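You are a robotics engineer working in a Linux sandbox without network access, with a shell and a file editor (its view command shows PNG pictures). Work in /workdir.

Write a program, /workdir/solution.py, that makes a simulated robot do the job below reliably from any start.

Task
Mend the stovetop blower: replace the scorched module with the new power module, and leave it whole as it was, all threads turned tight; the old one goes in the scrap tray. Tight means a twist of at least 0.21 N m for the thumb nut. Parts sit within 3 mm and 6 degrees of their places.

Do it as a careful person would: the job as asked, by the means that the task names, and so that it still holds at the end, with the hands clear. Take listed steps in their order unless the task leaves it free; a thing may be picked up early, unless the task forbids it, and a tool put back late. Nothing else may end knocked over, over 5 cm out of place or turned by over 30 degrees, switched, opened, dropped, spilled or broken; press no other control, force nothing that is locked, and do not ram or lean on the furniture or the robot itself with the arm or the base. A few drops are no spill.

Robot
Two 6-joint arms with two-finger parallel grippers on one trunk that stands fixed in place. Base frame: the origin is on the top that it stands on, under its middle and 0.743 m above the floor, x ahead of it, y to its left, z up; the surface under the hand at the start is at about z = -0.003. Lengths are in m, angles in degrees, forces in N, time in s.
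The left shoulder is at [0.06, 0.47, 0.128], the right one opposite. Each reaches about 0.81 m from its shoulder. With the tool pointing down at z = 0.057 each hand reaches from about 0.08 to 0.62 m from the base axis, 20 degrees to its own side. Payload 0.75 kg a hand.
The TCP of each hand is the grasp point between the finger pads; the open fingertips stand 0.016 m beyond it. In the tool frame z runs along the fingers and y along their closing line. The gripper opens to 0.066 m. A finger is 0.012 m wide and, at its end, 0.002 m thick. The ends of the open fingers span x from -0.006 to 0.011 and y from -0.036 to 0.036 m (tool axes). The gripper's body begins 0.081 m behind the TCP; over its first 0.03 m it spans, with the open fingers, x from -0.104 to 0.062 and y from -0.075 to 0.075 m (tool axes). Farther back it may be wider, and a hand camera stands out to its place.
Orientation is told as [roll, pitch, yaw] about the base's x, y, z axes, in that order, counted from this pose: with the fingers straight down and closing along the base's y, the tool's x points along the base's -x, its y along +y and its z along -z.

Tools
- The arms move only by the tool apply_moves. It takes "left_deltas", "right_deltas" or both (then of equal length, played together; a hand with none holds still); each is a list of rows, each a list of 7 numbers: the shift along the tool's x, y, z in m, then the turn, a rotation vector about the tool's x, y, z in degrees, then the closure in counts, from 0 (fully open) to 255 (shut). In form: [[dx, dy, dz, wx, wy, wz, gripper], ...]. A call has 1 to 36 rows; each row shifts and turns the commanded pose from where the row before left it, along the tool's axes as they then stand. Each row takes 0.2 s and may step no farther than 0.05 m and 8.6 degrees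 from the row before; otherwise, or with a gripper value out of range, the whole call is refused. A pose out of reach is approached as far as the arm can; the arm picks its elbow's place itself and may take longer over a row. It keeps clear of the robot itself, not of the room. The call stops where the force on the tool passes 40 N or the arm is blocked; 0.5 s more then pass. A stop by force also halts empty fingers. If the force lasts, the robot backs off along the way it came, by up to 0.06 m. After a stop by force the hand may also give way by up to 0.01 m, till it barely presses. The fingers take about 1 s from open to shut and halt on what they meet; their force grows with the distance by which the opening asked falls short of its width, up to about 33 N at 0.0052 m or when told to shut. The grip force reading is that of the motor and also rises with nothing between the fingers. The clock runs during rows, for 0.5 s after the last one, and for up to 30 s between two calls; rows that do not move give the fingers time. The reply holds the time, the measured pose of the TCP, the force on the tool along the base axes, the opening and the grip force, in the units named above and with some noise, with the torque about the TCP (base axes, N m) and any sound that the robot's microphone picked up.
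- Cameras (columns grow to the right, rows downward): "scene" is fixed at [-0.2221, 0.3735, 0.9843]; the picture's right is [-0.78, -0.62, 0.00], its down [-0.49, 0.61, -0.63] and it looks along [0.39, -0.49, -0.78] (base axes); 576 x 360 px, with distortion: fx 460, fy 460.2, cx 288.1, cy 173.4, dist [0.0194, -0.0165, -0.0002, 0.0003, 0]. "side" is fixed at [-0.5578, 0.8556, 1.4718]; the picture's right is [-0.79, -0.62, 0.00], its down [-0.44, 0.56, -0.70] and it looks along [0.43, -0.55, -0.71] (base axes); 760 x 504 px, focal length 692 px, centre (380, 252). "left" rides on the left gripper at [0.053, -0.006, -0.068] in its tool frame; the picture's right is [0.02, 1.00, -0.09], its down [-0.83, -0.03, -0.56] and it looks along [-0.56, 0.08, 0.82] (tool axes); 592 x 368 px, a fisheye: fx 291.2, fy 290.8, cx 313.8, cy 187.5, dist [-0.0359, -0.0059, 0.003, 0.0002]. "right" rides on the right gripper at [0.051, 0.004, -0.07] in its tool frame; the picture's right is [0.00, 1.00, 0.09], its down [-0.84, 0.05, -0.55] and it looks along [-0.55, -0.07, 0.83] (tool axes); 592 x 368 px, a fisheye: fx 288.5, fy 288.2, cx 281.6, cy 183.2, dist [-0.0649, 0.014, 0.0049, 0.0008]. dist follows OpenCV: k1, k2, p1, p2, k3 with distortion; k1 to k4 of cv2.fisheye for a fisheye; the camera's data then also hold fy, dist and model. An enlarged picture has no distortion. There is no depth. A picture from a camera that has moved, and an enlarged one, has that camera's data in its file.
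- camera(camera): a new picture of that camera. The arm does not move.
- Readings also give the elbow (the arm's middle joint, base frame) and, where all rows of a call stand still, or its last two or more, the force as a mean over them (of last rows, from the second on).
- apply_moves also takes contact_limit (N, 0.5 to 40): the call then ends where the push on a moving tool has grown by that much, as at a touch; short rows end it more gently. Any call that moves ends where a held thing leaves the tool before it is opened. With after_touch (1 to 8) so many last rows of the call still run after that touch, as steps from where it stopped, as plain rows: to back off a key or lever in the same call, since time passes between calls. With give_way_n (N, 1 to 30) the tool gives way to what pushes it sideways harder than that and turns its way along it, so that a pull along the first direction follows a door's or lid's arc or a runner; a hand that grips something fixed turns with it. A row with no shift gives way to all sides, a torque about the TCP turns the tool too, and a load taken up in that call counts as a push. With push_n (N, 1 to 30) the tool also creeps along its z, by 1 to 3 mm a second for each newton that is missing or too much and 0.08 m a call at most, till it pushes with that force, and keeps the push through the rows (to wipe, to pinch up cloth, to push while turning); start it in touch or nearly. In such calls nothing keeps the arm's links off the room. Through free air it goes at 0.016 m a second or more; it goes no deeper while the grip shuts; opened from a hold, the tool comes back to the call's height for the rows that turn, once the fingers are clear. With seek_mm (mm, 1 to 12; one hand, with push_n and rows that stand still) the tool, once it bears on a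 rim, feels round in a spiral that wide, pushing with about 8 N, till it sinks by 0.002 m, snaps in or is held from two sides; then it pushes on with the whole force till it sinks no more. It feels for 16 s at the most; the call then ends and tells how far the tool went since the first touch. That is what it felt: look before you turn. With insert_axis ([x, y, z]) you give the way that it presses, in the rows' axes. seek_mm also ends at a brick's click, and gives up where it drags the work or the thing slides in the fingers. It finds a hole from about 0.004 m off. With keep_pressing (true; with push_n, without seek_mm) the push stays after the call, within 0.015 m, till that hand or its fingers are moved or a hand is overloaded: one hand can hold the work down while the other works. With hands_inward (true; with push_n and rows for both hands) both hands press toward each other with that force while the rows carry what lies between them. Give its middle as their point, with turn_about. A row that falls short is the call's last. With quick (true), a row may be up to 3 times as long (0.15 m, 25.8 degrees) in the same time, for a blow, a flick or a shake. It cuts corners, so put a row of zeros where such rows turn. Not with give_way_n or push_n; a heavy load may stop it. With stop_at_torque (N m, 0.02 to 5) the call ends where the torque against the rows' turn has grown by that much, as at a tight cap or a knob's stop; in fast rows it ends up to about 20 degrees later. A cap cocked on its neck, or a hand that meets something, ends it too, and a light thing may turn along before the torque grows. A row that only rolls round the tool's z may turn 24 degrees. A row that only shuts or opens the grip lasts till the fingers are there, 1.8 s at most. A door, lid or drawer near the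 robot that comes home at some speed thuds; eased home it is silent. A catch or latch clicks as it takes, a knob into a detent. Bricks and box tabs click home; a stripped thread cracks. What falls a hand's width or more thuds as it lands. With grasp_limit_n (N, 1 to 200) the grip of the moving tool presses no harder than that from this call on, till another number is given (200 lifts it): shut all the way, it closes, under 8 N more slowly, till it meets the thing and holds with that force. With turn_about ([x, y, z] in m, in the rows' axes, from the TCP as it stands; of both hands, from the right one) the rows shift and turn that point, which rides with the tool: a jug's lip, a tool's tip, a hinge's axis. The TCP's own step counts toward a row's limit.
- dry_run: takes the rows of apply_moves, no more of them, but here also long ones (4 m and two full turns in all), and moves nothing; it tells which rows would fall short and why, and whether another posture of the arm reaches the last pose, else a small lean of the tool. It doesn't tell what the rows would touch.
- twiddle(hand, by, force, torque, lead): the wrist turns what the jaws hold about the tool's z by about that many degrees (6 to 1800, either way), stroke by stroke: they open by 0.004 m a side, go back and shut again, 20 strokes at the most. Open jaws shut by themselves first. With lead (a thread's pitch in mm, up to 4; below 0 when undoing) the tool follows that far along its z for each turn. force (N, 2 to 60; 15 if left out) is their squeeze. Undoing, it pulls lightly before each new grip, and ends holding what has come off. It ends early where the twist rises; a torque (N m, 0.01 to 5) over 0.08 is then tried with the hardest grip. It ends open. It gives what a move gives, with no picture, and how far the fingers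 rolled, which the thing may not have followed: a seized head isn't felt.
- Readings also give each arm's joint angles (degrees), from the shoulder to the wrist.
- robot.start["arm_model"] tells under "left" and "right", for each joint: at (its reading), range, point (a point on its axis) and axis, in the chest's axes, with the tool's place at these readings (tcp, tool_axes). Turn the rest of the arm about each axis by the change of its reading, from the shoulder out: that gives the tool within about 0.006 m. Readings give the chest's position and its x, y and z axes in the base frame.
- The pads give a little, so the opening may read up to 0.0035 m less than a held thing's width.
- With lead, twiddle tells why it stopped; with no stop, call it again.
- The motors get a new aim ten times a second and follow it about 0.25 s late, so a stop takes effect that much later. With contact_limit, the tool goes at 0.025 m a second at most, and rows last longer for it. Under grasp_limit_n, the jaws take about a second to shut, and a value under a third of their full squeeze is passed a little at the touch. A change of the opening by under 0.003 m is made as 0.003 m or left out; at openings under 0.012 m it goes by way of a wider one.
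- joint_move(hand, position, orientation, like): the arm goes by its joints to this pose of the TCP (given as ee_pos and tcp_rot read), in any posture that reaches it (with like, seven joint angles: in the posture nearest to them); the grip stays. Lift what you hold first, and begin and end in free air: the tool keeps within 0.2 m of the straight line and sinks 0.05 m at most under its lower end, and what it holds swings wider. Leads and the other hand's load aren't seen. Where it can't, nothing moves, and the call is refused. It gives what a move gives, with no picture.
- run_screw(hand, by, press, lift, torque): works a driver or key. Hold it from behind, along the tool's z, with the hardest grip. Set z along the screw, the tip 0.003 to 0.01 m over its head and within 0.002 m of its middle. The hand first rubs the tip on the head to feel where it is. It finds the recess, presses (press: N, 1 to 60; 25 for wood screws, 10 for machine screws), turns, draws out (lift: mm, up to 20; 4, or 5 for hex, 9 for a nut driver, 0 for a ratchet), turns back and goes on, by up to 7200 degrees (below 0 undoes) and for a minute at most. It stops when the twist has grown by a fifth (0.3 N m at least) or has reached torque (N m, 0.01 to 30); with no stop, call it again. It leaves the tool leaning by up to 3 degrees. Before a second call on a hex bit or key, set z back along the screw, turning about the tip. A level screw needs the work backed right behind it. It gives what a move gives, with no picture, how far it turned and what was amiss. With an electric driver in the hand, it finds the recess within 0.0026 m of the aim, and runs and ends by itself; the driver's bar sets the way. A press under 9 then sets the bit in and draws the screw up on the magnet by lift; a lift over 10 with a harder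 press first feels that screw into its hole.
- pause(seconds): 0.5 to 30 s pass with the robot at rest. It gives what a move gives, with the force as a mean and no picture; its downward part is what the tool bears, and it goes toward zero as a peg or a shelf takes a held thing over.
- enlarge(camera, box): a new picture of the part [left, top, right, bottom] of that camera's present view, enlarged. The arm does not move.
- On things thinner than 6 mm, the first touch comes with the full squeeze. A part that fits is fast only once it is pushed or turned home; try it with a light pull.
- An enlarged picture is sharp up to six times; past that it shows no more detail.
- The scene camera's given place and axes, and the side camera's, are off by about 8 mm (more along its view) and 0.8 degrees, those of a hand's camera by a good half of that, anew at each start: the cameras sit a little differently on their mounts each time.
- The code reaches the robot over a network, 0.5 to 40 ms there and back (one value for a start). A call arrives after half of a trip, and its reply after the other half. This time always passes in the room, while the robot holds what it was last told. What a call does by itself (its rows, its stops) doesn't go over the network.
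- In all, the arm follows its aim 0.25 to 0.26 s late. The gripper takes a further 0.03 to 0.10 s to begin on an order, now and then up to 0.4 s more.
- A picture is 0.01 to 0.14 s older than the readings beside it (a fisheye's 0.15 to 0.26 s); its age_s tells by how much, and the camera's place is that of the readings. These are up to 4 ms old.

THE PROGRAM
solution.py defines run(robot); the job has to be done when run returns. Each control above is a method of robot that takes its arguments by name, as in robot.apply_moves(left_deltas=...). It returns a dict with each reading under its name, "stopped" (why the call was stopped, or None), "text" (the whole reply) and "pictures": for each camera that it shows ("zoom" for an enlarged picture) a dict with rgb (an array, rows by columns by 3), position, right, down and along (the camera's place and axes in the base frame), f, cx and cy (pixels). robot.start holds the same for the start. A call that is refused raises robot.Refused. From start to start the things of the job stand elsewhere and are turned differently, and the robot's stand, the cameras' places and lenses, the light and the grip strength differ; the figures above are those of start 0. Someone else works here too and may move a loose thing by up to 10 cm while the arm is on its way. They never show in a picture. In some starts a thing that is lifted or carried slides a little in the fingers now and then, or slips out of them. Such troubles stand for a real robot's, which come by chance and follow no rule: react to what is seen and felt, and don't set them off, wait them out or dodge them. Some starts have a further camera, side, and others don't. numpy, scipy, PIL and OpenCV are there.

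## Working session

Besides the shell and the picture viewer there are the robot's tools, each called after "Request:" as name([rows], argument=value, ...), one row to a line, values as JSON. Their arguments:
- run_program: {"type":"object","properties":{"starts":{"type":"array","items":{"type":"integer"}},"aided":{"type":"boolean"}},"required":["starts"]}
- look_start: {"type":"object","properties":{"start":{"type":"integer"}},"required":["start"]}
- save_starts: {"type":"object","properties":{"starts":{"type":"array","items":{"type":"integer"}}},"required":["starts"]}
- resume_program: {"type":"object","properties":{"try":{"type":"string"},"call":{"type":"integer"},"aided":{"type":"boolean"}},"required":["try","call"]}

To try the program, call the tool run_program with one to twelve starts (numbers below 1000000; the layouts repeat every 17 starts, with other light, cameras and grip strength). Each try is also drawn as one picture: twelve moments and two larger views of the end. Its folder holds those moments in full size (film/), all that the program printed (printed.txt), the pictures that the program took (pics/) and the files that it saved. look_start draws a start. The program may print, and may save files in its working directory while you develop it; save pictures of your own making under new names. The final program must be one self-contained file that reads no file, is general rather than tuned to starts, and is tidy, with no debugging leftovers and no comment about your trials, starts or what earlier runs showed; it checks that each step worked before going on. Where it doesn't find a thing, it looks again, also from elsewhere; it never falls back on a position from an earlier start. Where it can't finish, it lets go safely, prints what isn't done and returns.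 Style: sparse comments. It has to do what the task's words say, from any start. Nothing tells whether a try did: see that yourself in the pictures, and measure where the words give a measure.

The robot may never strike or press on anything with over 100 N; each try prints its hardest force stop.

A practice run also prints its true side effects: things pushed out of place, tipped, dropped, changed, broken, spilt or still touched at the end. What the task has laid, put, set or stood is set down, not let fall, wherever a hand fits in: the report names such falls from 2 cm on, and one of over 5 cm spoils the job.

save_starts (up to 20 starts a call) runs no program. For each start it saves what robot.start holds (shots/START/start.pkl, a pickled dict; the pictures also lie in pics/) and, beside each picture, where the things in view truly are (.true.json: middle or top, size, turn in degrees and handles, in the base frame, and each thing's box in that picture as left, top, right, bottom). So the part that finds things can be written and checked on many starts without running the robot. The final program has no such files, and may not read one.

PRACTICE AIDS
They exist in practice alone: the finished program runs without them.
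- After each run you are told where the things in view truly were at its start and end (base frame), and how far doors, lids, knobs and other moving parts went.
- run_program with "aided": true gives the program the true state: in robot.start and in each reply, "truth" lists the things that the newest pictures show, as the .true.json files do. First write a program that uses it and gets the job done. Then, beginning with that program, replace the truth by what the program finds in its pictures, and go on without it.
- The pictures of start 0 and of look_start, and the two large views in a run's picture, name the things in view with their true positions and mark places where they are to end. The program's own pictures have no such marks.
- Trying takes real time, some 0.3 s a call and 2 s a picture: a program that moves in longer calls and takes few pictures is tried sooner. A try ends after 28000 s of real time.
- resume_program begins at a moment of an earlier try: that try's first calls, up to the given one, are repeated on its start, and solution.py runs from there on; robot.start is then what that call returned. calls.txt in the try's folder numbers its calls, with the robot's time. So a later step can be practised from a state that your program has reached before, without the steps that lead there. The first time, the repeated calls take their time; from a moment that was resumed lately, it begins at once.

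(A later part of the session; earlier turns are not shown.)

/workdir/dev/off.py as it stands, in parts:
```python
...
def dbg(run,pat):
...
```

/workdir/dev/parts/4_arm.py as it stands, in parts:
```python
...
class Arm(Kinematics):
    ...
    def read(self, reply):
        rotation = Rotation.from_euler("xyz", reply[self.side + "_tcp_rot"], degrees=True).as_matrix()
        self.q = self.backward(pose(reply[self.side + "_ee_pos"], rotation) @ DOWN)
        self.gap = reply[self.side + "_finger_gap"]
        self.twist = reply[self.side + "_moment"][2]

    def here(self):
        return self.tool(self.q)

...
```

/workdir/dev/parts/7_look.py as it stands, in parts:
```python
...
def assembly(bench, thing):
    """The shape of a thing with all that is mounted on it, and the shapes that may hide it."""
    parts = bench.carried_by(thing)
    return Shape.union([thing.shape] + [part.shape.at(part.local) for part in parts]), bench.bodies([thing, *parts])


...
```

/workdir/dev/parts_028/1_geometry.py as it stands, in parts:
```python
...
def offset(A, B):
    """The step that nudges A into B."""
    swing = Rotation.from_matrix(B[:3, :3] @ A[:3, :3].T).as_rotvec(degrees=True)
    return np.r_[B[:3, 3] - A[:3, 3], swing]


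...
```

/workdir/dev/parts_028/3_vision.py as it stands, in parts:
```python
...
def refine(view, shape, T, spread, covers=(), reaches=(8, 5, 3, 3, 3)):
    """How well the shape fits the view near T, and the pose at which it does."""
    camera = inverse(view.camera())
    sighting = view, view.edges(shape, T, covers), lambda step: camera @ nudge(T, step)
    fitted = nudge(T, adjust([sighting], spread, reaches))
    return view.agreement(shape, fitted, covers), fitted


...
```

Request:
run_program(starts=[102,105,106,109,113,115,116,117])

```text
start 102: the program ran to its end; ended at 2151 s after 1029 calls; force stops 0; side effects: none; picture: runs/029_start102/film.png
truly, at the start (base frame, m): blower foot middle [0.129, 0.068, 0.077], turned -10.0 degrees; power module middle [0.099, -0.051, 0.003], turned -172.0 degrees; heat sink middle [0.129, 0.068, 0.117], turned -10.0 degrees; motor bracket middle [0.126, 0.055, 0.156], turned -10.0 degrees; propeller middle [0.121, 0.025, 0.162], turned -10.0 degrees; thumb nut middle [0.078, 0.077, 0.152], turned -10.0 degrees; thumb nut middle [0.179, 0.059, 0.153], turned 65.0 degrees; scorched module middle [0.129, 0.068, 0.083], turned -10.0 degrees; scrap top [0.069, -0.234, 0.0], turned 6.0 degrees; leaflet middle [0.449, 0.2, 0.136], turned -81.0 degrees; scrap tray middle [0.069, -0.234, 0.009], turned 6.0 degrees
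truly, at the end (base frame, m): blower foot middle [0.14, 0.08, 0.077], turned -14.0 degrees; power module middle [0.14, 0.08, 0.083], turned -14.0 degrees; copper plate middle [0.14, 0.081, 0.093], turned -14.0 degrees; heat sink middle [0.141, 0.08, 0.117], turned -14.0 degrees; motor bracket middle [0.138, 0.067, 0.156], turned -14.0 degrees; propeller middle [0.13, 0.038, 0.162], turned -14.0 degrees; thumb nut middle [0.09, 0.092, 0.152], turned 70.0 degrees; thumb nut middle [0.19, 0.068, 0.152], turned -113.0 degrees; scorched module middle [0.066, -0.235, 0.007], turned 97.0 degrees; scrap top [0.069, -0.234, 0.0], turned 6.0 degrees; leaflet middle [0.449, 0.2, 0.136], turned -81.0 degrees; scrap tray middle [0.069, -0.234, 0.009], turned 6.0 degrees
done 1029 1968

start 105: the program ran to its end; ended at 1434 s after 599 calls; force stops 1, the hardest at 44 N; side effects: none; picture: runs/029_start105/film.png
truly, at the start (base frame, m): blower foot middle [0.248, 0.117, 0.078], turned -110.0 degrees; power module middle [0.112, 0.013, 0.0], turned 177.0 degrees; copper plate middle [0.248, 0.117, 0.095], turned -110.0 degrees; heat sink middle [0.248, 0.117, 0.119], turned -110.0 degrees; motor bracket middle [0.235, 0.122, 0.161], turned -110.0 degrees; propeller middle [0.205, 0.133, 0.167], turned -110.0 degrees; thumb nut middle [0.266, 0.168, 0.157], turned 0.0 degrees; thumb nut middle [0.229, 0.067, 0.156], turned -110.0 degrees; scorched module middle [0.248, 0.117, 0.084], turned -110.0 degrees; scrap top [0.051, -0.173, -0.002], turned -88.0 degrees; leaflet middle [0.466, 0.385, 0.132], turned -84.0 degrees
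truly, at the end (base frame, m): blower foot middle [0.247, 0.119, 0.078], turned -110.0 degrees; power module middle [0.247, 0.12, 0.084], turned 70.0 degrees; copper plate middle [0.247, 0.12, 0.095], turned -110.0 degrees; heat sink middle [0.319, 0.328, 0.014], turned -82.0 degrees; motor bracket middle [0.079, 0.164, 0.03], turned -31.0 degrees; propeller middle [0.069, 0.147, 0.056], turned -31.0 degrees; thumb nut middle [0.1, 0.263, 0.002], turned 61.0 degrees; thumb nut middle [0.039, 0.283, 0.002], turned -34.0 degrees; scorched module middle [0.052, -0.175, 0.004], turned -88.0 degrees; scrap top [0.051, -0.173, -0.002], turned -88.0 degrees; leaflet middle [0.471, 0.385, 0.132], turned -84.0 degrees
Trying again: stopped in row 14 (left hand): the force on the tool passed its limit at 44 N (the readings are from after the stop); the commanded pose is now the measured one
Trying again: the blower has moved
Trying again: the blower has moved
FAILED at 599 put_on heat sink Trouble("the blower can't be found")

start 106: the program ran to its end; ended at 1802 s after 845 calls; force stops 0; side effects: none; picture: runs/029_start106/film.png
truly, at the start (base frame, m): blower foot middle [0.185, -0.064, 0.073], turned -92.0 degrees; power module middle [-0.004, -0.181, -0.002], turned -175.0 degrees; copper plate middle [0.185, -0.064, 0.089], turned -92.0 degrees; heat sink middle [0.185, -0.064, 0.113], turned -92.0 degrees; motor bracket middle [0.172, -0.064, 0.153], turned -92.0 degrees; propeller middle [0.141, -0.063, 0.159], turned -92.0 degrees; thumb nut middle [0.187, -0.012, 0.15], turned -33.0 degrees; thumb nut middle [0.183, -0.116, 0.151], turned 156.0 degrees; scorched module middle [0.185, -0.064, 0.079], turned -92.0 degrees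; scrap top [0.191, -0.242, -0.004], turned -104.0 degrees; leaflet middle [0.386, 0.395, 0.132], turned -106.0 degrees; scrap tray middle [0.191, -0.242, 0.004], turned -104.0 degrees
truly, at the end (base frame, m): blower foot middle [0.181, -0.056, 0.073], turned -97.0 degrees; power module middle [0.181, -0.057, 0.079], turned -97.0 degrees; copper plate middle [0.18, -0.056, 0.089], turned -97.0 degrees; heat sink middle [0.181, -0.056, 0.113], turned -97.0 degrees; motor bracket middle [0.167, -0.054, 0.153], turned -97.0 degrees; propeller middle [0.137, -0.05, 0.159], turned -97.0 degrees; thumb nut middle [0.187, -0.005, 0.149], turned 159.0 degrees; thumb nut middle [0.175, -0.108, 0.149], turned -44.0 degrees; scorched module middle [0.194, -0.243, 0.002], turned 166.0 degrees; scrap top [0.191, -0.242, -0.004], turned -104.0 degrees; leaflet middle [0.386, 0.395, 0.132], turned -106.0 degrees; scrap tray middle [0.191, -0.242, 0.004], turned -104.0 degrees
done 845 1657

start 109: the program ran to its end; ended at 2731 s after 1415 calls; force stops 0; side effects: none; picture: runs/029_start109/film.png
truly, at the start (base frame, m): blower foot middle [0.199, 0.185, 0.067], turned -107.0 degrees; power module middle [0.172, -0.008, -0.003], turned -82.0 degrees; heat sink middle [0.199, 0.185, 0.105], turned -107.0 degrees; motor bracket middle [0.187, 0.188, 0.142], turned -107.0 degrees; propeller middle [0.159, 0.197, 0.148], turned -107.0 degrees; thumb nut middle [0.213, 0.231, 0.14], turned 102.0 degrees; thumb nut middle [0.185, 0.138, 0.138], turned -107.0 degrees; scrap top [0.223, -0.11, -0.005], turned 130.0 degrees; leaflet middle [0.398, 0.236, 0.123], turned -94.0 degrees
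truly, at the end (base frame, m): blower foot middle [0.205, 0.192, 0.067], turned -115.0 degrees; power module middle [0.205, 0.192, 0.073], turned -25.0 degrees; copper plate middle [0.205, 0.192, 0.082], turned -115.0 degrees; heat sink middle [0.206, 0.192, 0.105], turned -115.0 degrees; motor bracket middle [0.194, 0.198, 0.142], turned -115.0 degrees; propeller middle [0.167, 0.21, 0.148], turned -115.0 degrees; thumb nut middle [0.225, 0.236, 0.139], turned 63.0 degrees; thumb nut middle [0.185, 0.148, 0.138], turned -15.0 degrees; scorched module middle [0.223, -0.108, 0.001], turned -50.0 degrees; scrap top [0.223, -0.11, -0.005], turned 130.0 degrees; leaflet middle [0.398, 0.236, 0.123], turned -94.0 degrees
done 1415 2507

start 113: the program ran to its end; ended at 2015 s after 1070 calls; force stops 1, the hardest at 46 N; side effects: none; picture: runs/029_start113/film.png
truly, at the start (base frame, m): blower foot middle [0.154, -0.141, 0.067], turned -108.0 degrees; power module middle [0.111, 0.012, 0.0], turned 51.0 degrees; copper plate middle [0.154, -0.141, 0.081], turned -108.0 degrees; heat sink middle [0.154, -0.141, 0.102], turned -108.0 degrees; motor bracket middle [0.143, -0.138, 0.138], turned -108.0 degrees; propeller middle [0.117, -0.129, 0.143], turned -108.0 degrees; thumb nut middle [0.169, -0.097, 0.136], turned 8.0 degrees; thumb nut middle [0.14, -0.185, 0.134], turned -108.0 degrees; scorched module middle [0.154, -0.141, 0.072], turned -108.0 degrees; scrap top [0.023, -0.307, -0.002], turned -163.0 degrees; leaflet middle [0.46, 0.161, 0.135], turned -97.0 degrees; scrap tray middle [0.023, -0.307, 0.006], turned -163.0 degrees
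truly, at the end (base frame, m): blower foot middle [0.156, -0.131, 0.067], turned -136.0 degrees; power module middle [0.155, -0.132, 0.072], turned 44.0 degrees; heat sink middle [0.156, -0.132, 0.103], turned -136.0 degrees; motor bracket middle [0.147, -0.123, 0.138], turned -136.0 degrees; propeller middle [0.128, -0.104, 0.143], turned -136.0 degrees; thumb nut middle [0.189, -0.099, 0.135], turned 128.0 degrees; thumb nut middle [0.122, -0.164, 0.134], turned 45.0 degrees; scorched module middle [0.025, -0.312, 0.003], turned -72.0 degrees; scrap top [0.023, -0.307, -0.002], turned -163.0 degrees; leaflet middle [0.46, 0.161, 0.135], turned -97.0 degrees; scrap tray middle [0.023, -0.307, 0.006], turned -163.0 degrees
Trying again: stopped in row 12 (right hand): the force on the tool passed its limit at 46 N (the readings are from after the stop); the commanded pose is now the measured one
done 1070 1976

start 115: the program ran to its end; ended at 2344 s after 1172 calls; force stops 0; side effects: none; picture: runs/029_start115/film.png
truly, at the start (base frame, m): blower foot middle [0.171, 0.098, 0.075], turned -125.0 degrees; power module middle [0.202, -0.031, 0.0], turned -21.0 degrees; copper plate middle [0.171, 0.098, 0.091], turned -125.0 degrees; heat sink middle [0.17, 0.098, 0.115], turned -125.0 degrees; motor bracket middle [0.159, 0.106, 0.155], turned -125.0 degrees; propeller middle [0.134, 0.123, 0.161], turned -125.0 degrees; thumb nut middle [0.2, 0.14, 0.152], turned 164.0 degrees; thumb nut middle [0.141, 0.055, 0.152], turned -6.0 degrees; scorched module middle [0.171, 0.098, 0.081], turned -125.0 degrees; scrap top [0.204, -0.233, -0.002], turned -91.0 degrees; leaflet middle [0.339, 0.446, 0.12], turned -83.0 degrees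; scrap tray middle [0.204, -0.233, 0.006], turned -91.0 degrees
truly, at the end (base frame, m): blower foot middle [0.168, 0.097, 0.075], turned -130.0 degrees; power module middle [0.167, 0.097, 0.081], turned 141.0 degrees; copper plate middle [0.167, 0.098, 0.091], turned -130.0 degrees; heat sink middle [0.167, 0.098, 0.115], turned -130.0 degrees; motor bracket middle [0.156, 0.106, 0.155], turned -130.0 degrees; propeller middle [0.133, 0.125, 0.161], turned -130.0 degrees; thumb nut middle [0.201, 0.137, 0.151], turned -142.0 degrees; thumb nut middle [0.135, 0.057, 0.151], turned 137.0 degrees; scorched module middle [0.202, -0.235, 0.004], turned 178.0 degrees; scrap top [0.204, -0.233, -0.002], turned -91.0 degrees; leaflet middle [0.339, 0.446, 0.12], turned -83.0 degrees; scrap tray middle [0.204, -0.233, 0.006], turned -91.0 degrees
done 1172 2328

start 116: the program ran to its end; ended at 2346 s after 1125 calls; force stops 0; side effects: none; picture: runs/029_start116/film.png
truly, at the start (base frame, m): blower foot middle [0.083, 0.171, 0.07], turned -122.0 degrees; power module middle [0.204, -0.013, 0.003], turned -113.0 degrees; copper plate middle [0.083, 0.171, 0.085], turned -122.0 degrees; heat sink middle [0.083, 0.171, 0.107], turned -122.0 degrees; motor bracket middle [0.073, 0.177, 0.143], turned -122.0 degrees; propeller middle [0.049, 0.192, 0.148], turned -122.0 degrees; thumb nut middle [0.108, 0.21, 0.139], turned -122.0 degrees; thumb nut middle [0.059, 0.131, 0.141], turned -42.0 degrees; scorched module middle [0.083, 0.171, 0.076], turned -122.0 degrees; scrap top [0.158, -0.248, 0.001], turned -89.0 degrees; leaflet middle [0.382, 0.276, 0.14], turned -96.0 degrees; scrap tray middle [0.158, -0.248, 0.009], turned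 -89.0 degrees
truly, at the end (base frame, m): blower foot middle [0.099, 0.151, 0.07], turned -150.0 degrees; power module middle [0.099, 0.151, 0.076], turned 30.0 degrees; heat sink middle [0.099, 0.151, 0.107], turned -150.0 degrees; motor bracket middle [0.093, 0.162, 0.143], turned -150.0 degrees; propeller middle [0.079, 0.186, 0.148], turned -150.0 degrees; thumb nut middle [0.139, 0.175, 0.139], turned 131.0 degrees; thumb nut middle [0.058, 0.128, 0.139], turned 72.0 degrees; scorched module middle [0.154, -0.251, 0.007], turned -179.0 degrees; scrap top [0.158, -0.248, 0.001], turned -89.0 degrees; leaflet middle [0.382, 0.276, 0.14], turned -96.0 degrees; scrap tray middle [0.158, -0.248, 0.009], turned -89.0 degrees
done 1125 2092

start 117: the program ran to its end; ended at 2844 s after 1508 calls; force stops 0; side effects: none; picture: runs/029_start117/film.png
truly, at the start (base frame, m): blower foot middle [0.163, -0.01, 0.07], turned -66.0 degrees; power module middle [0.177, 0.148, 0.003], turned 120.0 degrees; copper plate middle [0.163, -0.01, 0.084], turned -66.0 degrees; heat sink middle [0.163, -0.01, 0.105], turned -66.0 degrees; motor bracket middle [0.152, -0.015, 0.141], turned -66.0 degrees; propeller middle [0.127, -0.026, 0.146], turned -66.0 degrees; thumb nut middle [0.145, 0.032, 0.137], turned -66.0 degrees; thumb nut middle [0.182, -0.052, 0.139], turned 33.0 degrees; scrap top [0.196, -0.244, 0.001], turned -96.0 degrees; scrap tray middle [0.196, -0.244, 0.009], turned -96.0 degrees; leaflet middle [0.394, 0.283, 0.129], turned -91.0 degrees
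truly, at the end (base frame, m): blower foot middle [0.118, 0.006, 0.07], turned -105.0 degrees; power module middle [0.119, 0.007, 0.075], turned 165.0 degrees; copper plate middle [0.118, 0.006, 0.084], turned -105.0 degrees; heat sink middle [0.118, 0.007, 0.105], turned -105.0 degrees; motor bracket middle [0.107, 0.01, 0.141], turned -105.0 degrees; propeller middle [0.08, 0.017, 0.146], turned -105.0 degrees; thumb nut middle [0.131, 0.051, 0.138], turned -45.0 degrees; thumb nut middle [0.106, -0.038, 0.137], turned -9.0 degrees; scorched module middle [0.195, -0.244, 0.007], turned 175.0 degrees; scrap top [0.196, -0.244, 0.001], turned -96.0 degrees; leaflet middle [0.394, 0.283, 0.129], turned -91.0 degrees; scrap tray middle [0.196, -0.244, 0.009], turned -96.0 degrees
Trying again: the heat sink doesn't go onto the studs
done 1508 2527
```

```bash
cd /workdir && cp solution.py dev/sol_029.py; ./tw '029_start11[367]' 1 | cut -c1-900
```

```text
## 113
73 take_off first: <0.9> -6 -4 -5 -7 <1.2> <1.7> <2.1> <2.7> <3.1> <3.6> <4.3> <4.7> <5.0> <5.3> <5.1> PULL True 4.67 0.19 
148 take_off second: <-0.5> -9 -24 -23 -5 -8 -6 <-0.6> <0.4> <1.5> <2.5> <3.6> <4.1> <4.5> PULL True 4.43 0.33 
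472 put_on second: <4.0> 
504 run_down second: <5.1> <4.2> <3.1> <2.1> <1.3> 
531 put_on first: <4.6> 
567 run_down first: <5.2> <4.1> <3.9> <3.3> <2.6> <2.0> <1.5> 
595 tighten 1351: <1.8> 10 10 6 11 <1.6> 10 4 13 5 <1.4> 9 8 3 3 <1.3> 7 6 12 3 <1.0> =f0
   <1.1> 9 5 8 6 9 4 <1.1> 9 7 4 7 6 5 <0.7> 9 4 9 10 5 7 <0.6> =s0
   <1.1> 5 7 5 9 <1.2> 12 9 6 8 <0.9> 6 3 4 6 <1.3> 7 7 11 8 <0.8> =f0
   <0.6> 8 9 4 8 10 10 <0.7> 7 1 6 6 3 5 <0.5> 9 3 4 7 12 5 <0.5> =s0
   <0.8> 6 6 11 7 <0.9> 8 9 8 6 <0.6> 13 7 9 6 <0.5> 11 2 5 6 <0.3> =f0
   <-0.2> 8 4 6 4 8 12 <-0.3> 11 5 12 8 9 11 <-0.1> 15 12 20 21 24 26 28 28 23 23 23 <-0.4> =s0
   <0.3> 14 12 12 12 <-0.1> 16 18 21 19 17 18 <0.1> 20 17 23 23 25 28 <-0.1> 29 29 28 32 32 32 32 34 32 (-2,3,-4°) <-0.1> =f0
   <-0.2> -2 48 (4,-3,-6°) <-0.8> =s2
   <0.3> 28 28 21 19 13 -1 13 27 32 (0,3,0°) <0.1> 37 29 28 25 33 31 12 (-2,3,-4°) <-0.1> 36 38 42 41 40 44 (-1,3,-3°) <0.4> =f1
   <-0.5> 9 49 (3,-2,-7°) <-0.7> =s2
   <-0.2> 12 29 43 <0.2> =f2
   
## 116
70 take_off first: <0.5> -23 -16 -29 -24 <0.9> <1.1> <2.0> <2.0> <2.4> <2.9> <2.9> <3.4> <4.0> <4.5> <4.8> <5.0> <5.4> <5.6> <6.2> <6.1> <6.8> <7.1> <7.5> <7.7> <7.6> <7.9> <7.9> <7.7> <7.7> PULL True 4.10 0.33 
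179 take_off second: <2.9> -9 -7 -4 -4 <3.1> <3.6> <4.0> <4.2> <4.4> <5.1> <5.5> <5.9> <6.4> <6.3> <6.6> <7.5> <7.5> <8.0> <7.6> <7.9> PULL True 3.89 0.12 
514 put_on second: <7.5> 
537 run_down second: <7.5> <7.3> <6.8> <6.7> <6.4> <5.9> <6.0> <5.3> <4.9> <4.8> <4.3> <3.6> <3.9> <3.4> <3.1> <2.7> <2.0> <1.9> <1.8> <1.6> <1.5> 
634 put_on first: <7.9> 
671 run_down first: <7.1> <6.7> <6.4> <6.4> <6.0> <5.8> <5.4> <5.0> <3.9> <4.5> <3.8> <3.3> <3.6> <2.7> <2.6> <2.2> <2.1> <1.0> 
751 tighten 1826: <1.4> 8 9 13 16 <1.5> 11 14 13 11 <1.3> 13 15 18 7 <1.2> 16 18 22 18 <1.0> 20 24 24 18 16 11 9 16 24 <1.3> =f0
   <0.3> 1 43 (3,-2,-5°) <1.5> =s2
   <0.6> 33 27 30 27 29 30 24 26 30 <1.3> 32 32 23 22 22 20 <1.0> 31 38 40 35 40 39 43 <0.7> =f1
   <-0.0> 13 44 <1.3> =s2
   <0.5> 21 18 16 8 8 30 42 45 <0.8> =f1
   <0.5> 47 <1.7> =s2
   <0.6> 33 24 14 <1.2> 38 26 <0.8> 34 31 26 24 17 <1.0> 33 28 24 22 20 <0.9> 41 37 30 28 (-3,1,-4°) <0.9> =f0
   <1.1> 10 41 47 (5,-5,-10°) <1.6> =s1
   <0.3> 38 40 38 37 33 25 (-2,0,-2°) <0.8> 42 51 <0.9> =f1
   <1.3> 19 41 50 <1.6> =s2
   <0.7> 33 50 <0.9> =f2
   
## 117
74 take_off first: <-0.2> -14 10 -33 -16 <-0.4> <0.3> <0.9> <1.2> <1.8> (-4,-2,2°) <2.4> <2.8> <3.3> <3.4> <4.5> <4.6> (-2,-2,2°) <5.3> <5.2> <5.9> <6.2> <5.9> <5.7> PULL True 8.16 0.17 
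201 take_off second: <1.5> -7 -12 -13 -8 -9 -6 <1.8> <2.7> <3.4> <4.4> <5.7> <6.3> <6.1> PULL True 7.43 0.24 
717 put_on second: <5.8> 
752 run_down second: <6.3> <5.2> <4.6> <3.3> <2.6> <1.5> <1.6> <0.9> 
787 put_on first: <6.2> 
833 run_down first: <6.0> <5.3> <4.7> <4.2> <3.8> <3.3> <2.9> <2.2> <1.6> <1.4> 
920 tighten 1999: <1.3> 6 6 8 11 <1.4> 9 7 7 6 <1.1> 4 9 8 9 <1.0> 10 8 5 6 <0.9> =f0
   <0.3> 4 1 1 8 6 6 <0.7> 5 1 0 4 3 5 <0.8> 5 1 3 7 6 4 <0.7> =s0
   <0.8> 6 7 12 8 <0.7> 7 9 9 6 <0.9> 9 11 7 5 <0.7> 10 3 5 5 <0.6> =f0
   <0.7> 7 6 9 6 7 8 <0.0> 5 3 5 7 5 3 <-0.1> 3 7 6 9 3 9 <-0.3> =s0
   <0.3> 9 6 9 6 <0.4> 6 9 6 6 <-0.0> 9 10 7 6 <0.2> 9 7 4 10 <0.1> =f0
   <-0.7> 6 7 7 11 11 11 <-0.4> 14 15 7 14 20 25 (2,0,-2°) <-0.7> 16 5 21 28 32 34 37 36 32 34 33 (4,-1,-4°) <-0.5> =s0
   <-0.5> 16 17 18 19 <-0.1> 21 19 12 19 21 20 21 23 21 (-2,2,-2°) <-0.2> 20 19 21 18 14 19 14 6 7 (-3,2,-4°) <-0.3> 23 23 26 21 26 27 26 31 32 (-4,2,-4°) <-0.1> =f0
   <-0.8> 16 46 (7,2,-10°) <-0.2> =s2
   <-0.2> 22 12 17 14 11 18 14 18 20 (-2,4,-2°) <-0.4> 19 39 37 39 34 33 34 37 37 (-5,4,-4°) <-0.4> 28 16 9 5 -3 0 25 13 11 <-0.4> 34 29 30 20 <-0.2> =f0
   <-0.9> 30 48 <-0.4> =s2
   <-0.1> 35 36 31 35 31 27 30 21 (-6,4,-7°) <-0.2> =f2
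   
```

```bash
cd /workdir && ./lg 029_start117 1330 1470 | grep -v "misfit\|off centre" | cut -c1-80 | awk '{$1="";print}' | paste - - | column -t -s$'\t'; ./tw '029_start10[269]' | cut -c1-700 | grep -v run_down | tail -50
```

```text
## 102
690 tighten 1649: <0.9> 6 7 10 8 <1.2> 8 10 7 10 <1.0> 10 5 6 6 <0.7> 7 6 6 7 <0.7> 10 -1 6 5 <0.5> =f0
   (1,3,0°) <1.3> 3 1 6 4 3 1 <1.2> 7 4 3 7 5 9 <1.1> 6 7 6 3 3 3 <0.6> =s0
   <0.2> 3 7 4 5 <0.4> 8 3 6 7 <0.2> 2 6 4 4 <0.5> 11 8 10 9 <-0.0> =f0
   <0.3> 4 3 6 6 5 9 <0.7> 7 9 7 6 9 2 <0.1> 8 8 16 20 19 25 28 26 32 30 29 <0.4> =s0
   <-0.3> 15 15 16 14 <0.0> 17 19 23 21 25 24 <-0.5> 25 21 23 28 28 30 33 35 29 <-0.5> 38 35 41 39 46 <-0.3> =f1
   (1,3,0°) <-0.0> 16 36 55 <-0.2> =s2
   <-0.4> 10 40 42 <-0.4> =f2
   
## 106
608 tighten 1459: <0.5> 9 7 4 10 <0.5> 11 6 8 10 <0.7> 8 10 12 12 <0.3> 10 11 13 14 <0.4> =f0
   <0.9> 8 4 4 4 8 3 <0.9> 7 5 0 6 7 2 <0.9> 3 5 8 2 7 0 <0.8> =s0
   <-0.1> 15 21 20 27 24 31 35 35 36 <-0.0> 39 43 <0.3> =f1
   <0.2> 18 20 21 23 27 25 27 30 32 34 33 <0.3> 20 31 31 38 31 42 37 45 <0.4> =s1
   <-0.5> 42 61 <0.2> =f2
   <0.2> 45 <-0.1> =s2
   
## 109
690 tighten 1706: <1.9> 9 6 8 2 <1.3> 4 6 6 8 <1.1> 12 16 1 5 <0.8> 14 3 4 12 <1.0> 12 10 11 8 <0.8> =f0
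   <1.5> 6 5 2 <1.1> 0 8 11 <1.0> 3 11 2 <0.8> 9 2 7 <0.8> 9 8 11 <0.8> 5 5 6 <0.6> 5 7 1 <0.4> =s0
   <1.2> 5 3 7 2 <0.4> 8 11 10 5 <0.6> 3 10 10 6 <0.5> 9 10 10 11 <0.6> -1 9 8 1 <0.5> =f0
   <0.8> 6 5 7 <0.4> 8 8 6 <0.2> -1 1 5 <0.1> 7 5 3 <-0.2> 6 5 11 <0.0> 12 12 8 <-0.3> 5 4 7 <0.0> =s0
   <0.2> 6 7 4 4 <0.4> 4 3 -1 1 <-0.1> 5 8 5 12 <0.1> 8 9 4 5 <-0.1> 11 9 9 4 <-0.3> =f0
   <0.0> 8 7 9 <-0.4> 13 11 13 <-0.5> 8 9 13 <-0.2> 15 19 14 <-0.5> 9 22 24 23 <-0.7> 20 10 15 <-0.5> 27 20 18 11 11 5 -9 <-0.4> =s0
   <-0.3> 14 14 17 12 <-0.4> 10 18 13 18 <-0.4> 23 22 21 21 23 27 25 28 28 <-0.7> 30 30 29 30 33 33 34 37 30 <-0.7> 33 26 22 17 <-0.4> =f0
   <-0.6> 44 <-0.8> =s2
   <-0.4> 26 26 11 8 5 3 29 31 35 <-0.6> 36 39 40 35 37 42 <-0.5> =f1
   <-0.5> 42 33 24 <-0.8> 39 24 <-0.8> 44 <-0.6> =s1
   <-0.4> -1 44 (-4,2,-4°) <-0.8> =f2
   <-0.4> 38 35 33 29 26 15 <-0.5> 44 <-0.4> =s1
   <-0.6> 13 43 <-0.8> =f2
   <-0.4> 48 <-0.4> =s2
   bash: column: command not found
```

```bash
cd /workdir && ./lg 029_start117 1370 1500 | grep -v "misfit" | cut -c1-80 | awk '{$1="";print}' | sed 's/ step//' | paste - - ; ./lg 029_start113 985 1045 | grep -v "misfit" | cut -c1-80 | awk '{$1="";print}' | sed 's/ step//' | paste - -
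```

```text
 off centre [-.6 -.2 -1.1] 32.60	 -17 .90 2.30 22.90 [1.3 1.2 -1.7]
 -13 .68 .80 22.90 [1.6 1.6 -4.5]	 -9 .82 1.50 22.90 [1.9 1.4 -5.8]
 -5 .80 .90 22.90 [1.9 2.4 -6.0]	 -1 .47 1.10 22.90 [2.0 2.6 -5.9]
 3 .69 2.10 22.90 [2.1 2.7 -6.0]	 7 .62 1.40 22.90 [2.1 2.9 -6.0]
 11 .81 1.70 22.90 [2.1 2.7 -6.1]	 15 1.15 1.40 22.70 [2.4 2.8 -6.1]
 look blower .60 [-2.1 3.7 .2 .1 -.1 -1.8]	 off centre [3.0 -.5 -6.6] 32.80
 -17 .89 1.80 21.30 [1.2 .9 -1.8]	 -2 1.73 3.90 21.30 [1.9 .7 -2.1]
 2 1.47 4.00 21.60 [2.3 .6 -2.6]	 6 1.69 3.90 21.60 [2.1 1.5 -3.1]
 10 1.49 3.40 21.60 [2.3 1.7 -3.5]	 14 1.36 3.60 21.80 [2.5 2.5 -4.2]
 18 1.33 3.90 22.20 [2.9 1.9 -5.1]	 22 1.79 3.40 22.20 [3.1 2.0 -5.3]
 25 1.65 3.70 22.40 [3.2 2.0 -5.4]	 look blower .63 [-4.7 3.6 .2 -.1 0 -4.4]
 off centre [4.4 -1.4 -5.7] 32.30	 -17 1.31 2.70 22.90 [.2 .7 .5]
 -13 .72 1.50 22.90 [.6 1.1 -1.1]	 -9 .33 1.00 22.70 [.9 1.1 -2.7]
 -5 .42 .10 22.40 [1.3 .9 -3.7]	 -1 -.18 -.20 22.00 [1.8 2.1 -4.6]
 3 .20 -.50 21.30 [1.9 1.8 -5.8]	 7 1.21 2.20 21.30 [1.8 2.0 -6.3]
 11 .68 1.10 21.30 [1.9 1.7 -6.6]	 15 .52 1.00 21.30 [1.9 1.5 -6.7]
 look blower .60 [0 2.8 0 0 .1 1.1]	 off centre [1.4 -.8 -6.2] 32.30
 -17 1.51 3.40 22.40 [.4 1.0 .2]	 -13 1.21 3.00 22.70 [.7 1.4 -.6]
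 -9 1.52 2.50 22.70 [.8 2.3 -1.4]	 -5 .92 1.90 22.90 [1.1 2.3 -2.4]
 look blower .64 [-1.7 2.7 .1 0 -.1 -1.5]	 snug first nut 0
 stroke room 80 40.00 [84.0 16.7 83.0 -5.9 81.6 -39.9]	 look blower .63 [-.6 -1.3 0 -.1 0 .2]
 off centre [.5 1.0 -.7] 31.90	 -32 1.37 2.90 21.30 [-.2 .3 -1.3]
 -28 2.11 4.80 21.60 [0 0 -1.8]	 look blower .63 [-.2 .4 -.5 .1 0 -.4]
 snug second nut 2	 stroke room 50 -70.00 [83.5 37.5 49.3 -5.9 94.5 69.8]
 look blower .64 [1.1 .5 .4 -.1 0 .1]	 off centre [-1.3 -1.7 2.7] 31.70
 -17 1.55 3.50 21.60 [0 .8 0]	 -13 1.71 3.40 21.60 [.3 1.7 -.5]
 -9 1.45 2.90 21.80 [.2 2.8 -1.2]	 -5 1.52 3.50 22.00 [.3 2.7 -2.0]
 -1 1.47 2.90 22.40 [.4 2.8 -2.9]	 3 1.23 2.60 22.70 [.6 2.6 -3.8]
 -13 1.27 2.70 22.90 [.8 1.2 -.7]	 -9 .91 2.10 22.90 [1.0 1.6 -1.4]
 -5 .90 1.70 22.90 [1.1 1.6 -2.0]	 -1 .52 1.40 22.60 [1.1 1.7 -2.6]
 3 -.03 -.10 22.10 [1.3 2.1 -3.3]	 7 .61 1.30 21.60 [1.4 2.3 -4.0]
 11 1.28 2.50 21.60 [1.4 2.5 -4.2]	 15 1.31 3.40 21.60 [1.4 2.7 -4.5]
 look blower .50 [.2 3.4 .7 .3 .4 .3]	 off centre [.6 0 -5.1] 32.50
 -17 1.88 3.10 22.10 [.3 1.6 -.9]	 -13 1.37 2.80 22.40 [.4 1.7 -1.4]
 -9 1.12 3.10 22.60 [.5 1.8 -2.1]	 -5 1.10 2.60 22.60 [.7 1.7 -2.6]
 -1 1.67 2.90 22.90 [1.0 1.9 -3.4]	 3 1.40 3.00 22.90 [1.2 1.7 -4.2]
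 7 .50 1.30 22.90 [1.3 1.8 -4.6]	 look blower .51 [-1.7 3.0 0 -.1 -.1 -3.7]
 off centre [1.0 .4 -4.5] 32.00	 -17 1.60 3.70 21.60 [.8 .9 -.1]
 -13 1.61 3.90 21.60 [1.0 1.3 -.3]	 -9 2.00 3.80 21.60 [1.0 1.5 -.4]
 -5 1.94 3.90 21.60 [1.1 1.7 -.4]	 -1 1.84 3.90 21.60 [1.2 1.9 -.4]
 3 1.83 4.60 21.60 [1.1 2.2 -.5]	 look blower .53 [-.8 2.6 -.4 -.4 -.1 -2.6]
 snug first nut 1	 stroke room 80 40.00 [77.1 -7.1 112.6 2.9 74.2 -13.0]
 look blower .60 [-.9 .4 -.4 .2 0 .3]	 off centre [-.3 .5 -.2] 31.70
 -32 .45 .80 21.60 [-.1 -1.2 -.7]	 -17 2.17 4.90 21.60 [-.8 .1 -1.1]
```

```bash
cd /workdir && for s in 105 113; do n=$(grep -m1 AGAIN runs/029_start$s/log.txt | cut -d' ' -f1); echo "## $s"; ./lg 029_start$s $((n-32)) $((n+12)) | cut -c1-110; done; grep -A100 -m1 AGAIN runs/029_start105/log.txt | grep -v moved | cut -c1-80 | tail -n +8 | head -30
```

```text
## 105
455 look copper plate .79 [.2 .1 .2 .1 .2 .1]
455 entry 0 0 [4.4 4.2] [.7 0 67.1 .2 .1 -.4]
457 touch 4.19 .02
458 touch .10 -.08
459 mounted copper plate [-.3 0 -.1 .2 .1 .1]
462 look blower .60 [.3 -.3 -1.2 .2 -.3 .3]
462 misfit copper plate .80 [-1.0 -.5 2.0 .4 .8 0]
462 ===== put_on heat sink 1117 961
462 grip heat sink 15.00
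463 grip heat sink 15.00
465 look heat sink .74 [-.1 .4 -.4 -.1 -.1 0]
469 closed heat sink -.53 [.2 -.3 .1 -.3 -.1 .1]
471 look heat sink .79 [.3 -.5 -.2 -.5 -.5 -.1]
473 look heat sink .72 [.1 -.4 .3 -.1 -.1 .1]
475 look blower .55 [-5.5 2.6 11.4 .4 .1 0]
477 look heat sink .73 [-.5 -.2 0 .2 0 0]
483 look heat sink .70 [.4 .3 -.1 -.1 -.1 0]
483 entry 0 0 [4.1 5.4] [.6 .7 58.1 .4 .3 -.1]
484 !! stopped in row 14 (left hand): the force on the tool passed its limit at 44 N (the readings are from af
485 AGAIN stopped in row 14 (left hand): the force on the tool passed its limit at 44 N (the readings are from
488 look heat sink .32 [-.3 .9 1.6 .3 -.3 .2]
490 look blower .36 [.9 -.1 -1.4 .1 .2 .1]
494 confirm blower .38 [206.2 162.7 -7.7]
496 confirm blower .37 [213.2 186.0 -3.9]
## 113
380 grip heat sink 15.00
382 look heat sink .77 [5.5 -3.4 -.2 .3 .1 .7]
386 closed heat sink -.33 [.5 -.4 -1.0 .1 .1 0]
388 look heat sink .78 [.6 -.5 -.2 .1 .2 .1]
390 look heat sink .78 [.3 -.3 .3 -.1 -.2 .1]
392 look blower .71 [-.3 .3 -1.3 .1 0 .6]
394 look heat sink .77 [-.3 .3 -.2 0 0 0]
410 look heat sink .79 [.1 -.1 .1 .3 -.1 -.1]
410 entry 0 0 [6.1 5.0] [0 -.9 48.7 -.8 0 0]
411 !! stopped in row 12 (right hand): the force on the tool passed its limit at 46 N (the readings are from a
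412 AGAIN stopped in row 12 (right hand): the force on the tool passed its limit at 46 N (the readings are fro
415 look heat sink .39 [.3 5.2 6.0 2.2 -1.0 -.2]
417 look blower .59 [.6 -.2 .9 -.1 0 0]
419 look heat sink .47 [.7 2.5 7.5 .7 -.3 0]
524 confirm blower 0.29 [369.7 124.0 -4.7]
526 confirm blower 0.29 [397.4 308.8 -5.1]
528 confirm blower 0.45 [366.9 329.6 -6.2]
530 look heat sink 0.36 [-4.3 -8.4 5.3 -2.8 1.4 0.5]
532 look blower 0.42 [-22.4 -7.1 3.2 -0.2 0.4 0.4]
534 look heat sink 0.34 [-4.2 -8.3 5.7 -3.2 1.7 0.1]
545 look heat sink 0.35 [-4.0 -8.4 5.4 -3.0 1.7 0.1]
545 entry 0 0 [4.0 4.0] [-0.1 -0.2 58.8 0.4 0.3 0.1]
547 touch 5.21 -2.21
548 touch 4.21 -6.42
549 mounted heat sink [-0.4 1.3 -6.5 0.8 1.3 -0.1]
552 look blower 0.20 [-2.7 -1.0 -4.7 0.2 -0.0 10.3]
553 grip heat sink 15.00
554 grip heat sink 15.00
556 look blower 0.19 [-16.0 -2.8 -2.8 0.1 -0.0 10.7]
560 confirm blower 0.34 [248.5 119.1 -6.7]
562 confirm blower 0.35 [247.2 120.1 -5.5]
564 confirm blower 0.33 [247.6 120.2 -6.7]
588 confirm blower 0.34 [248.4 123.8 -4.8]
590 confirm blower 0.34 [248.4 124.2 -4.4]
592 confirm blower 0.36 [248.6 123.4 -6.8]
595 confirm blower 0.03 [219.3 -295.3 -5.1]
597 confirm blower 0.05 [246.0 -264.2 -4.8]
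599 confirm blower 0.11 [207.3 -539.9 -5.0]
599 Traceback (most recent call last):
  File "solution.py", line 1692, in run
    JOB.perform(*st)
```

```bash
cd /workdir && for s in 102 105 106 109 113 115 116 117; do echo -n "$s: "; awk '$2=="====="&&$3=="put_on"{printf " %s:", $4} $2=="entry"{printf "+"}' runs/029_start$s/log.txt; echo; done; n=$(grep -m1 "put_on heat" runs/029_start117/log.txt | cut -d' ' -f1); ./lg 029_start117 $n $((n+110)) | cut -c1-90
```

```text
102:  power: copper:++ heat:++ motor:+ second:+ first:+
105:  power: copper:++ heat:++
106:  power: copper:+ heat:+ motor:+ second:+ first:+
109:  power: copper:+ heat:+ motor:+ second:+ first:+
113:  power: copper:++ heat:++ motor:+ second:+ first:+
115:  power: copper:+ heat:+++ motor:++ second:++ first:+++
116:  power: copper:+ heat:+ motor:+ second:+ first:+
117:  power: copper:+ heat:+++++++++++++++++ motor:+ second:+ first:++
429 look blower .58 [.1 .2 -.6 .1 -.1 -.1]
429 misfit copper plate .78 [.2 -.1 .4 -.3 -1.1 .2]
429 ===== put_on heat sink 1026 834
429 grip heat sink 15.00
430 grip heat sink 15.00
432 look heat sink .72 [-2.6 4.2 -1.3 .3 .2 .6]
436 closed heat sink -.23 [-.6 -.8 -.7 0 .1 0]
438 look heat sink .78 [.1 .5 .3 .3 0 -.2]
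440 look heat sink .75 [-.1 .4 .4 .2 0 0]
442 look blower .63 [-.8 -1.4 2.0 -.1 .1 -.2]
444 look heat sink .75 [.1 -.3 -.2 0 0 0]
455 look heat sink .76 [0 .1 -.2 -.1 -.1 0]
455 entry 0 0 [1.4 1.5] [0 .1 52.6 .1 .3 .1]
457 look heat sink .75 [-.4 0 .2 .1 -.1 0]
468 look heat sink .77 [.4 -.1 0 .1 0 0]
468 entry 0 0 [1.5 1.4] [0 -.7 52.7 .1 .1 .1]
470 look heat sink .76 [-.1 .3 0 -.1 .2 0]
488 look heat sink .77 [.1 -.3 -.2 0 0 0]
488 entry 1 0 [1.6 1.5] [1.0 -.6 52.6 .2 -.1 -.1]
490 look heat sink .76 [.1 .2 .1 .2 .1 .1]
507 look heat sink .77 [0 .2 .2 .5 0 -.2]
507 entry -1 0 [1.5 1.4] [-1.5 -1.3 52.6 .3 -.2 -.2]
509 look heat sink .75 [-.1 0 -.3 -.1 0 0]
524 look heat sink .76 [0 -.1 .1 -.1 .1 0]
524 entry 0 1 [1.2 1.4] [-.3 1.3 52.8 .2 .4 .2]
526 look heat sink .75 [-.2 -.2 -.3 -.1 -.1 0]
532 look heat sink .76 [-.1 .1 .5 .1 .1 0]
532 entry 0 -1 [1.5 1.3] [0 -1.6 52.7 0 .2 -.3]
534 look heat sink .76 [0 -.1 -.2 0 .1 .1]
```

```bash
cd /workdir && ./lg 029_start117 534 700 | grep "entry\|blower\|AGAIN\|touch\|mounted\|misfit"| cut -c1-90; ./lg 029_start113 411 445 | cut -c1-90;  ./sh_ 3 0.6 105:475,483,488 113:410,415 117:442,455 
```

```text
546 entry 1.30 1.30 [1.5 1.4] [1.1 1.8 52.6 .1 0 0]
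557 entry -1.30 -1.30 [1.5 1.1] [-2.0 -1.7 52.8 .1 -.3 .2]
565 entry 1.30 -1.30 [1.7 1.6] [1.3 -1.1 52.5 .1 .1 -.3]
577 entry -1.30 1.30 [1.6 1.5] [-1.9 1.6 52.5 .4 -.4 .1]
579 AGAIN the heat sink doesn't go onto the studs
584 look blower .65 [.1 .2 .5 .1 0 .1]
598 entry 0 0 [2.0 2.0] [.1 -.2 52.1 0 .3 0]
608 entry 0 0 [2.1 1.6] [-.4 -.9 52.3 -.2 -.1 -.2]
618 entry 1 0 [2.2 2.1] [1.2 -1.0 52.0 .1 0 .2]
629 entry -1 0 [2.0 1.9] [-1.3 .3 52.2 .1 0 -.1]
642 entry 0 1 [2.0 2.0] [-.3 .5 52.1 0 .2 -.3]
660 entry 0 -1 [2.0 1.8] [-.4 -2.1 52.2 0 -.1 .2]
671 entry 1.30 1.30 [5.7 5.3] [1.6 1.3 48.6 -.3 .3 -.1]
673 touch 4.44 -.64
674 touch 1.50 -2.14
675 mounted heat sink [1.3 0 -2.4 -.2 -.2 -.3]
678 look blower .70 [.8 .9 -2.4 .1 .1 -.2]
678 misfit heat sink .75 [0 -.1 -.1 -.2 0 0]
694 look blower .72 [-.2 -.1 .6 .2 -.2 .1]
411 !! stopped in row 12 (right hand): the force on the tool passed its limit at 46 N (the
412 AGAIN stopped in row 12 (right hand): the force on the tool passed its limit at 46 N (
415 look heat sink .39 [.3 5.2 6.0 2.2 -1.0 -.2]
417 look blower .59 [.6 -.2 .9 -.1 0 0]
419 look heat sink .47 [.7 2.5 7.5 .7 -.3 0]
430 look heat sink .41 [1.3 4.6 5.8 1.8 -1.0 -.3]
430 entry 0 0 [5.1 3.7] [-1.2 -.7 49.8 -.8 .1 -.1]
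432 touch 6.40 -2.15
433 touch 4.10 -6.25
434 mounted heat sink [-.4 0 -6.3 -1.3 .5 0]
437 look blower .72 [-.5 -.4 0 .2 .1 -.1]
437 misfit heat sink .76 [-.1 .1 0 .2 .2 -.1]
437 ===== put_on motor bracket 962 884
437 grip motor bracket 15.00
438 grip motor bracket 15.00
440 look motor bracket .55 [.2 0 .1 .2 -.1 -.1]
444 closed motor bracket -.94 [-1.0 .9 -.9 .4 -.1 .2]
7
```

View /workdir/pics/m.png

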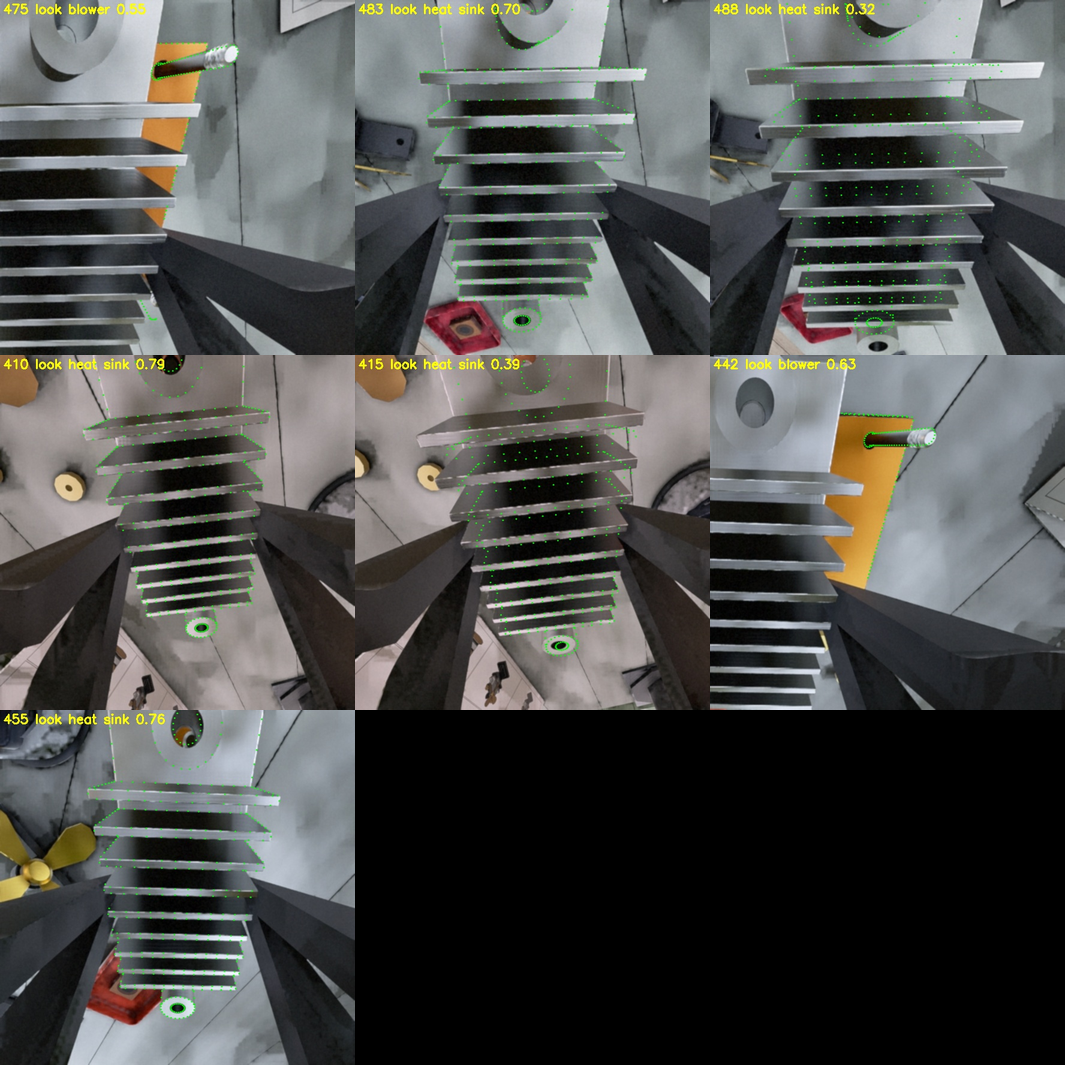

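```bash
cd /workdir/dev && cat > t3.py <<'P'
exec(open('off.py').read())
import re
for d in sorted(glob.glob('/workdir/runs/02[79]_*')):
    run=d.split('/')[-1];cur=None;L=[]
    for l in open(d+'/log.txt'):
        w=l.split()
        if len(w)>3 and w[1]=='=====': cur=[w[3],[],[]] if w[2]=='put_on' and w[3] in('copper','heat','motor') else None;L+= [cur] if cur else []
        if cur and w[1:3]==['look','blower']: cur[1].append(int(w[0]))
        if cur and w[1]=='entry': cur[2].append(l)
    out=[]
    for name,looks,ent in L:
        if not looks or not ent: continue
        _,J,(v,_,T)=next(dbg(run,'%04d_look'%looks[0]));b=J.bench;P=b.foot.here();sh,cov=assembly(b,b.foot)
        s,F=refine(v,sh,P,[.003,.003,.0001,.01,.01,2],cov,(14,9,6,4,3,3))
        e=np.array(re.findall(r'\[(.*?)\]',ent[-1])[1].split(),float)[:2]+offset(P,T)[:2]*1e3
        out.append('%s n%d %.2f fix%s ent%s'%(name[0],len(ent),s,(offset(P,F)*[1e3,1e3,1,1,1,1])[[0,1,5]].round(1),e.round(1)))
    print(run[9:],' | '.join(out).replace('0.','.').replace('  ',' '))
P
python3 t3.py
```

```text
100 c n1 .65 fix[ . -.3 -.3] ent[-.5 -.4] | h n1 .60 fix[ .5 -.5 .1] ent[ .8 -.2] | m n1 .73 fix[-.3 .1 -.2] ent[-.4 .6]
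101 c n1 .61 fix[-. -.1 .1] ent[-.5 -.3] | h n1 .60 fix[.2 .4 .2] ent[-.2 -.1] | m n1 .68 fix[-.4 . -. ] ent[-.2 -. ]
85 c n6 .63 fix[-.1 .2 .1] ent[ .5 -1.3] | h n2 .57 fix[-.1 .3 -.2] ent[ .2 -.1] | m n2 .59 fix[ .3 -.1 .3] ent[ .7 -.1]Traceback (most recent call last):
  File "/workdir/dev/t3.py", line 9, in <module>
    if cur and w[1]=='entry': cur[2].append(l)
               ~^^^
IndexError: list index out of range
```

```bash
cd /workdir/dev && sed -i "s/w\[1\]=='entry'/w[1:2]==['entry']/" t3.py && python3 t3.py | tail -n +4
```

```text
86 c n1 .65 fix[-.2 .2 -.1] ent[.4 1.1] | h n1 .54 fix[-.6 .5 .2] ent[-1.1 -.3]
87 c n1 .58 fix[-1.1 -.4 -.4] ent[-1.6 -.4] | h n1 .57 fix[ .9 .2 -.1] ent[ .3 -. ] | m n1 .67 fix[-.  .3 -. ] ent[-.6 .4]
88 c n1 .68 fix[-.2 -.6 .2] ent[-.4 -1.1] | h n1 .56 fix[ .6 -.2 .3] ent[-.1 .4] | m n1 .70 fix[ .2 -.3 -.1] ent[.8 .4]
90 c n1 .55 fix[-.3 . -.1] ent[.2 .5]
91 c n1 .61 fix[-.1 1. -. ] ent[.4 .8] | h n1 .63 fix[-.2 .1 -. ] ent[-.6 -.4] | m n1 .67 fix[-.2 .1 .2] ent[ .8 -.7]
92 c n1 .65 fix[-.5 -.1 -.6] ent[-.2 -.2] | h n1 .52 fix[. .1 .2] ent[-1.9 1.4] | m n4 .68 fix[-.3 .2 -. ] ent[-1.5 1. ]
95 
96 c n1 .60 fix[-.1 -.3 .1] ent[-.2 . ] | h n2 .54 fix[-. -.6 -.1] ent[-.8 .2] | m n1 .62 fix[ .2 -.4 -.2] ent[-.4 -.6]
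97 c n1 .64 fix[ .5 . -.2] ent[-.  .6] | h n2 .65 fix[-.2 . -.4] ent[-.3 -.4] | m n1 .71 fix[-.2 -.1 .1] ent[-.3 -.3]
102 c n2 .58 fix[-.1 .3 -.2] ent[ .3 -.1] | h n2 .60 fix[-.1 .6 -. ] ent[1.2 .4] | m n1 .52 fix[-.1 -.8 -.1] ent[-.5 -2.1]
105 c n2 .57 fix[-.3 .1 -.4] ent[ .4 -.3] | h n2 .48 fix[ .3 1.3 -. ] ent[-5.6 2.4]
106 c n1 .64 fix[. .1 . ] ent[.6 .1] | h n1 .59 fix[-1.2 .5 .2] ent[1.5 .2] | m n1 .62 fix[-.4 .2 .4] ent[-1. -.4]
109 c n1 .64 fix[.3 .8 .2] ent[.2 1.2] | h n1 .52 fix[-.8 -.4 -.1] ent[-.8 -.1] | m n1 .69 fix[-.1 .4 -.1] ent[.6 .5]
113 c n2 .58 fix[-.5 .1 .1] ent[-.5 -. ] | h n2 .68 fix[ .2 -.2 .4] ent[-1.5 -.4] | m n1 .68 fix[-.5 -.3 . ] ent[-1.2 -.3]
115 c n1 .65 fix[-.5 -.1 -.3] ent[-.5 .1] | h n3 .54 fix[ .3 .3 -.1] ent[.4 1.1] | m n2 .64 fix[-.4 -.2 . ] ent[ 1. -.9]
116 c n1 .63 fix[ .3 .4 -.1] ent[.8 .2] | h n1 .55 fix[1.3 .7 .3] ent[.7 .8] | m n1 .63 fix[ .3 -.6 .1] ent[-.1 -.4]
117 c n1 .64 fix[-.5 -.4 -.1] ent[-.3 -.2] | h n17 .62 fix[ .2 -.6 -.1] ent[ .8 -.1] | m n1 .66 fix[-.4 -.4 . ] ent[ .1 -.7]
```

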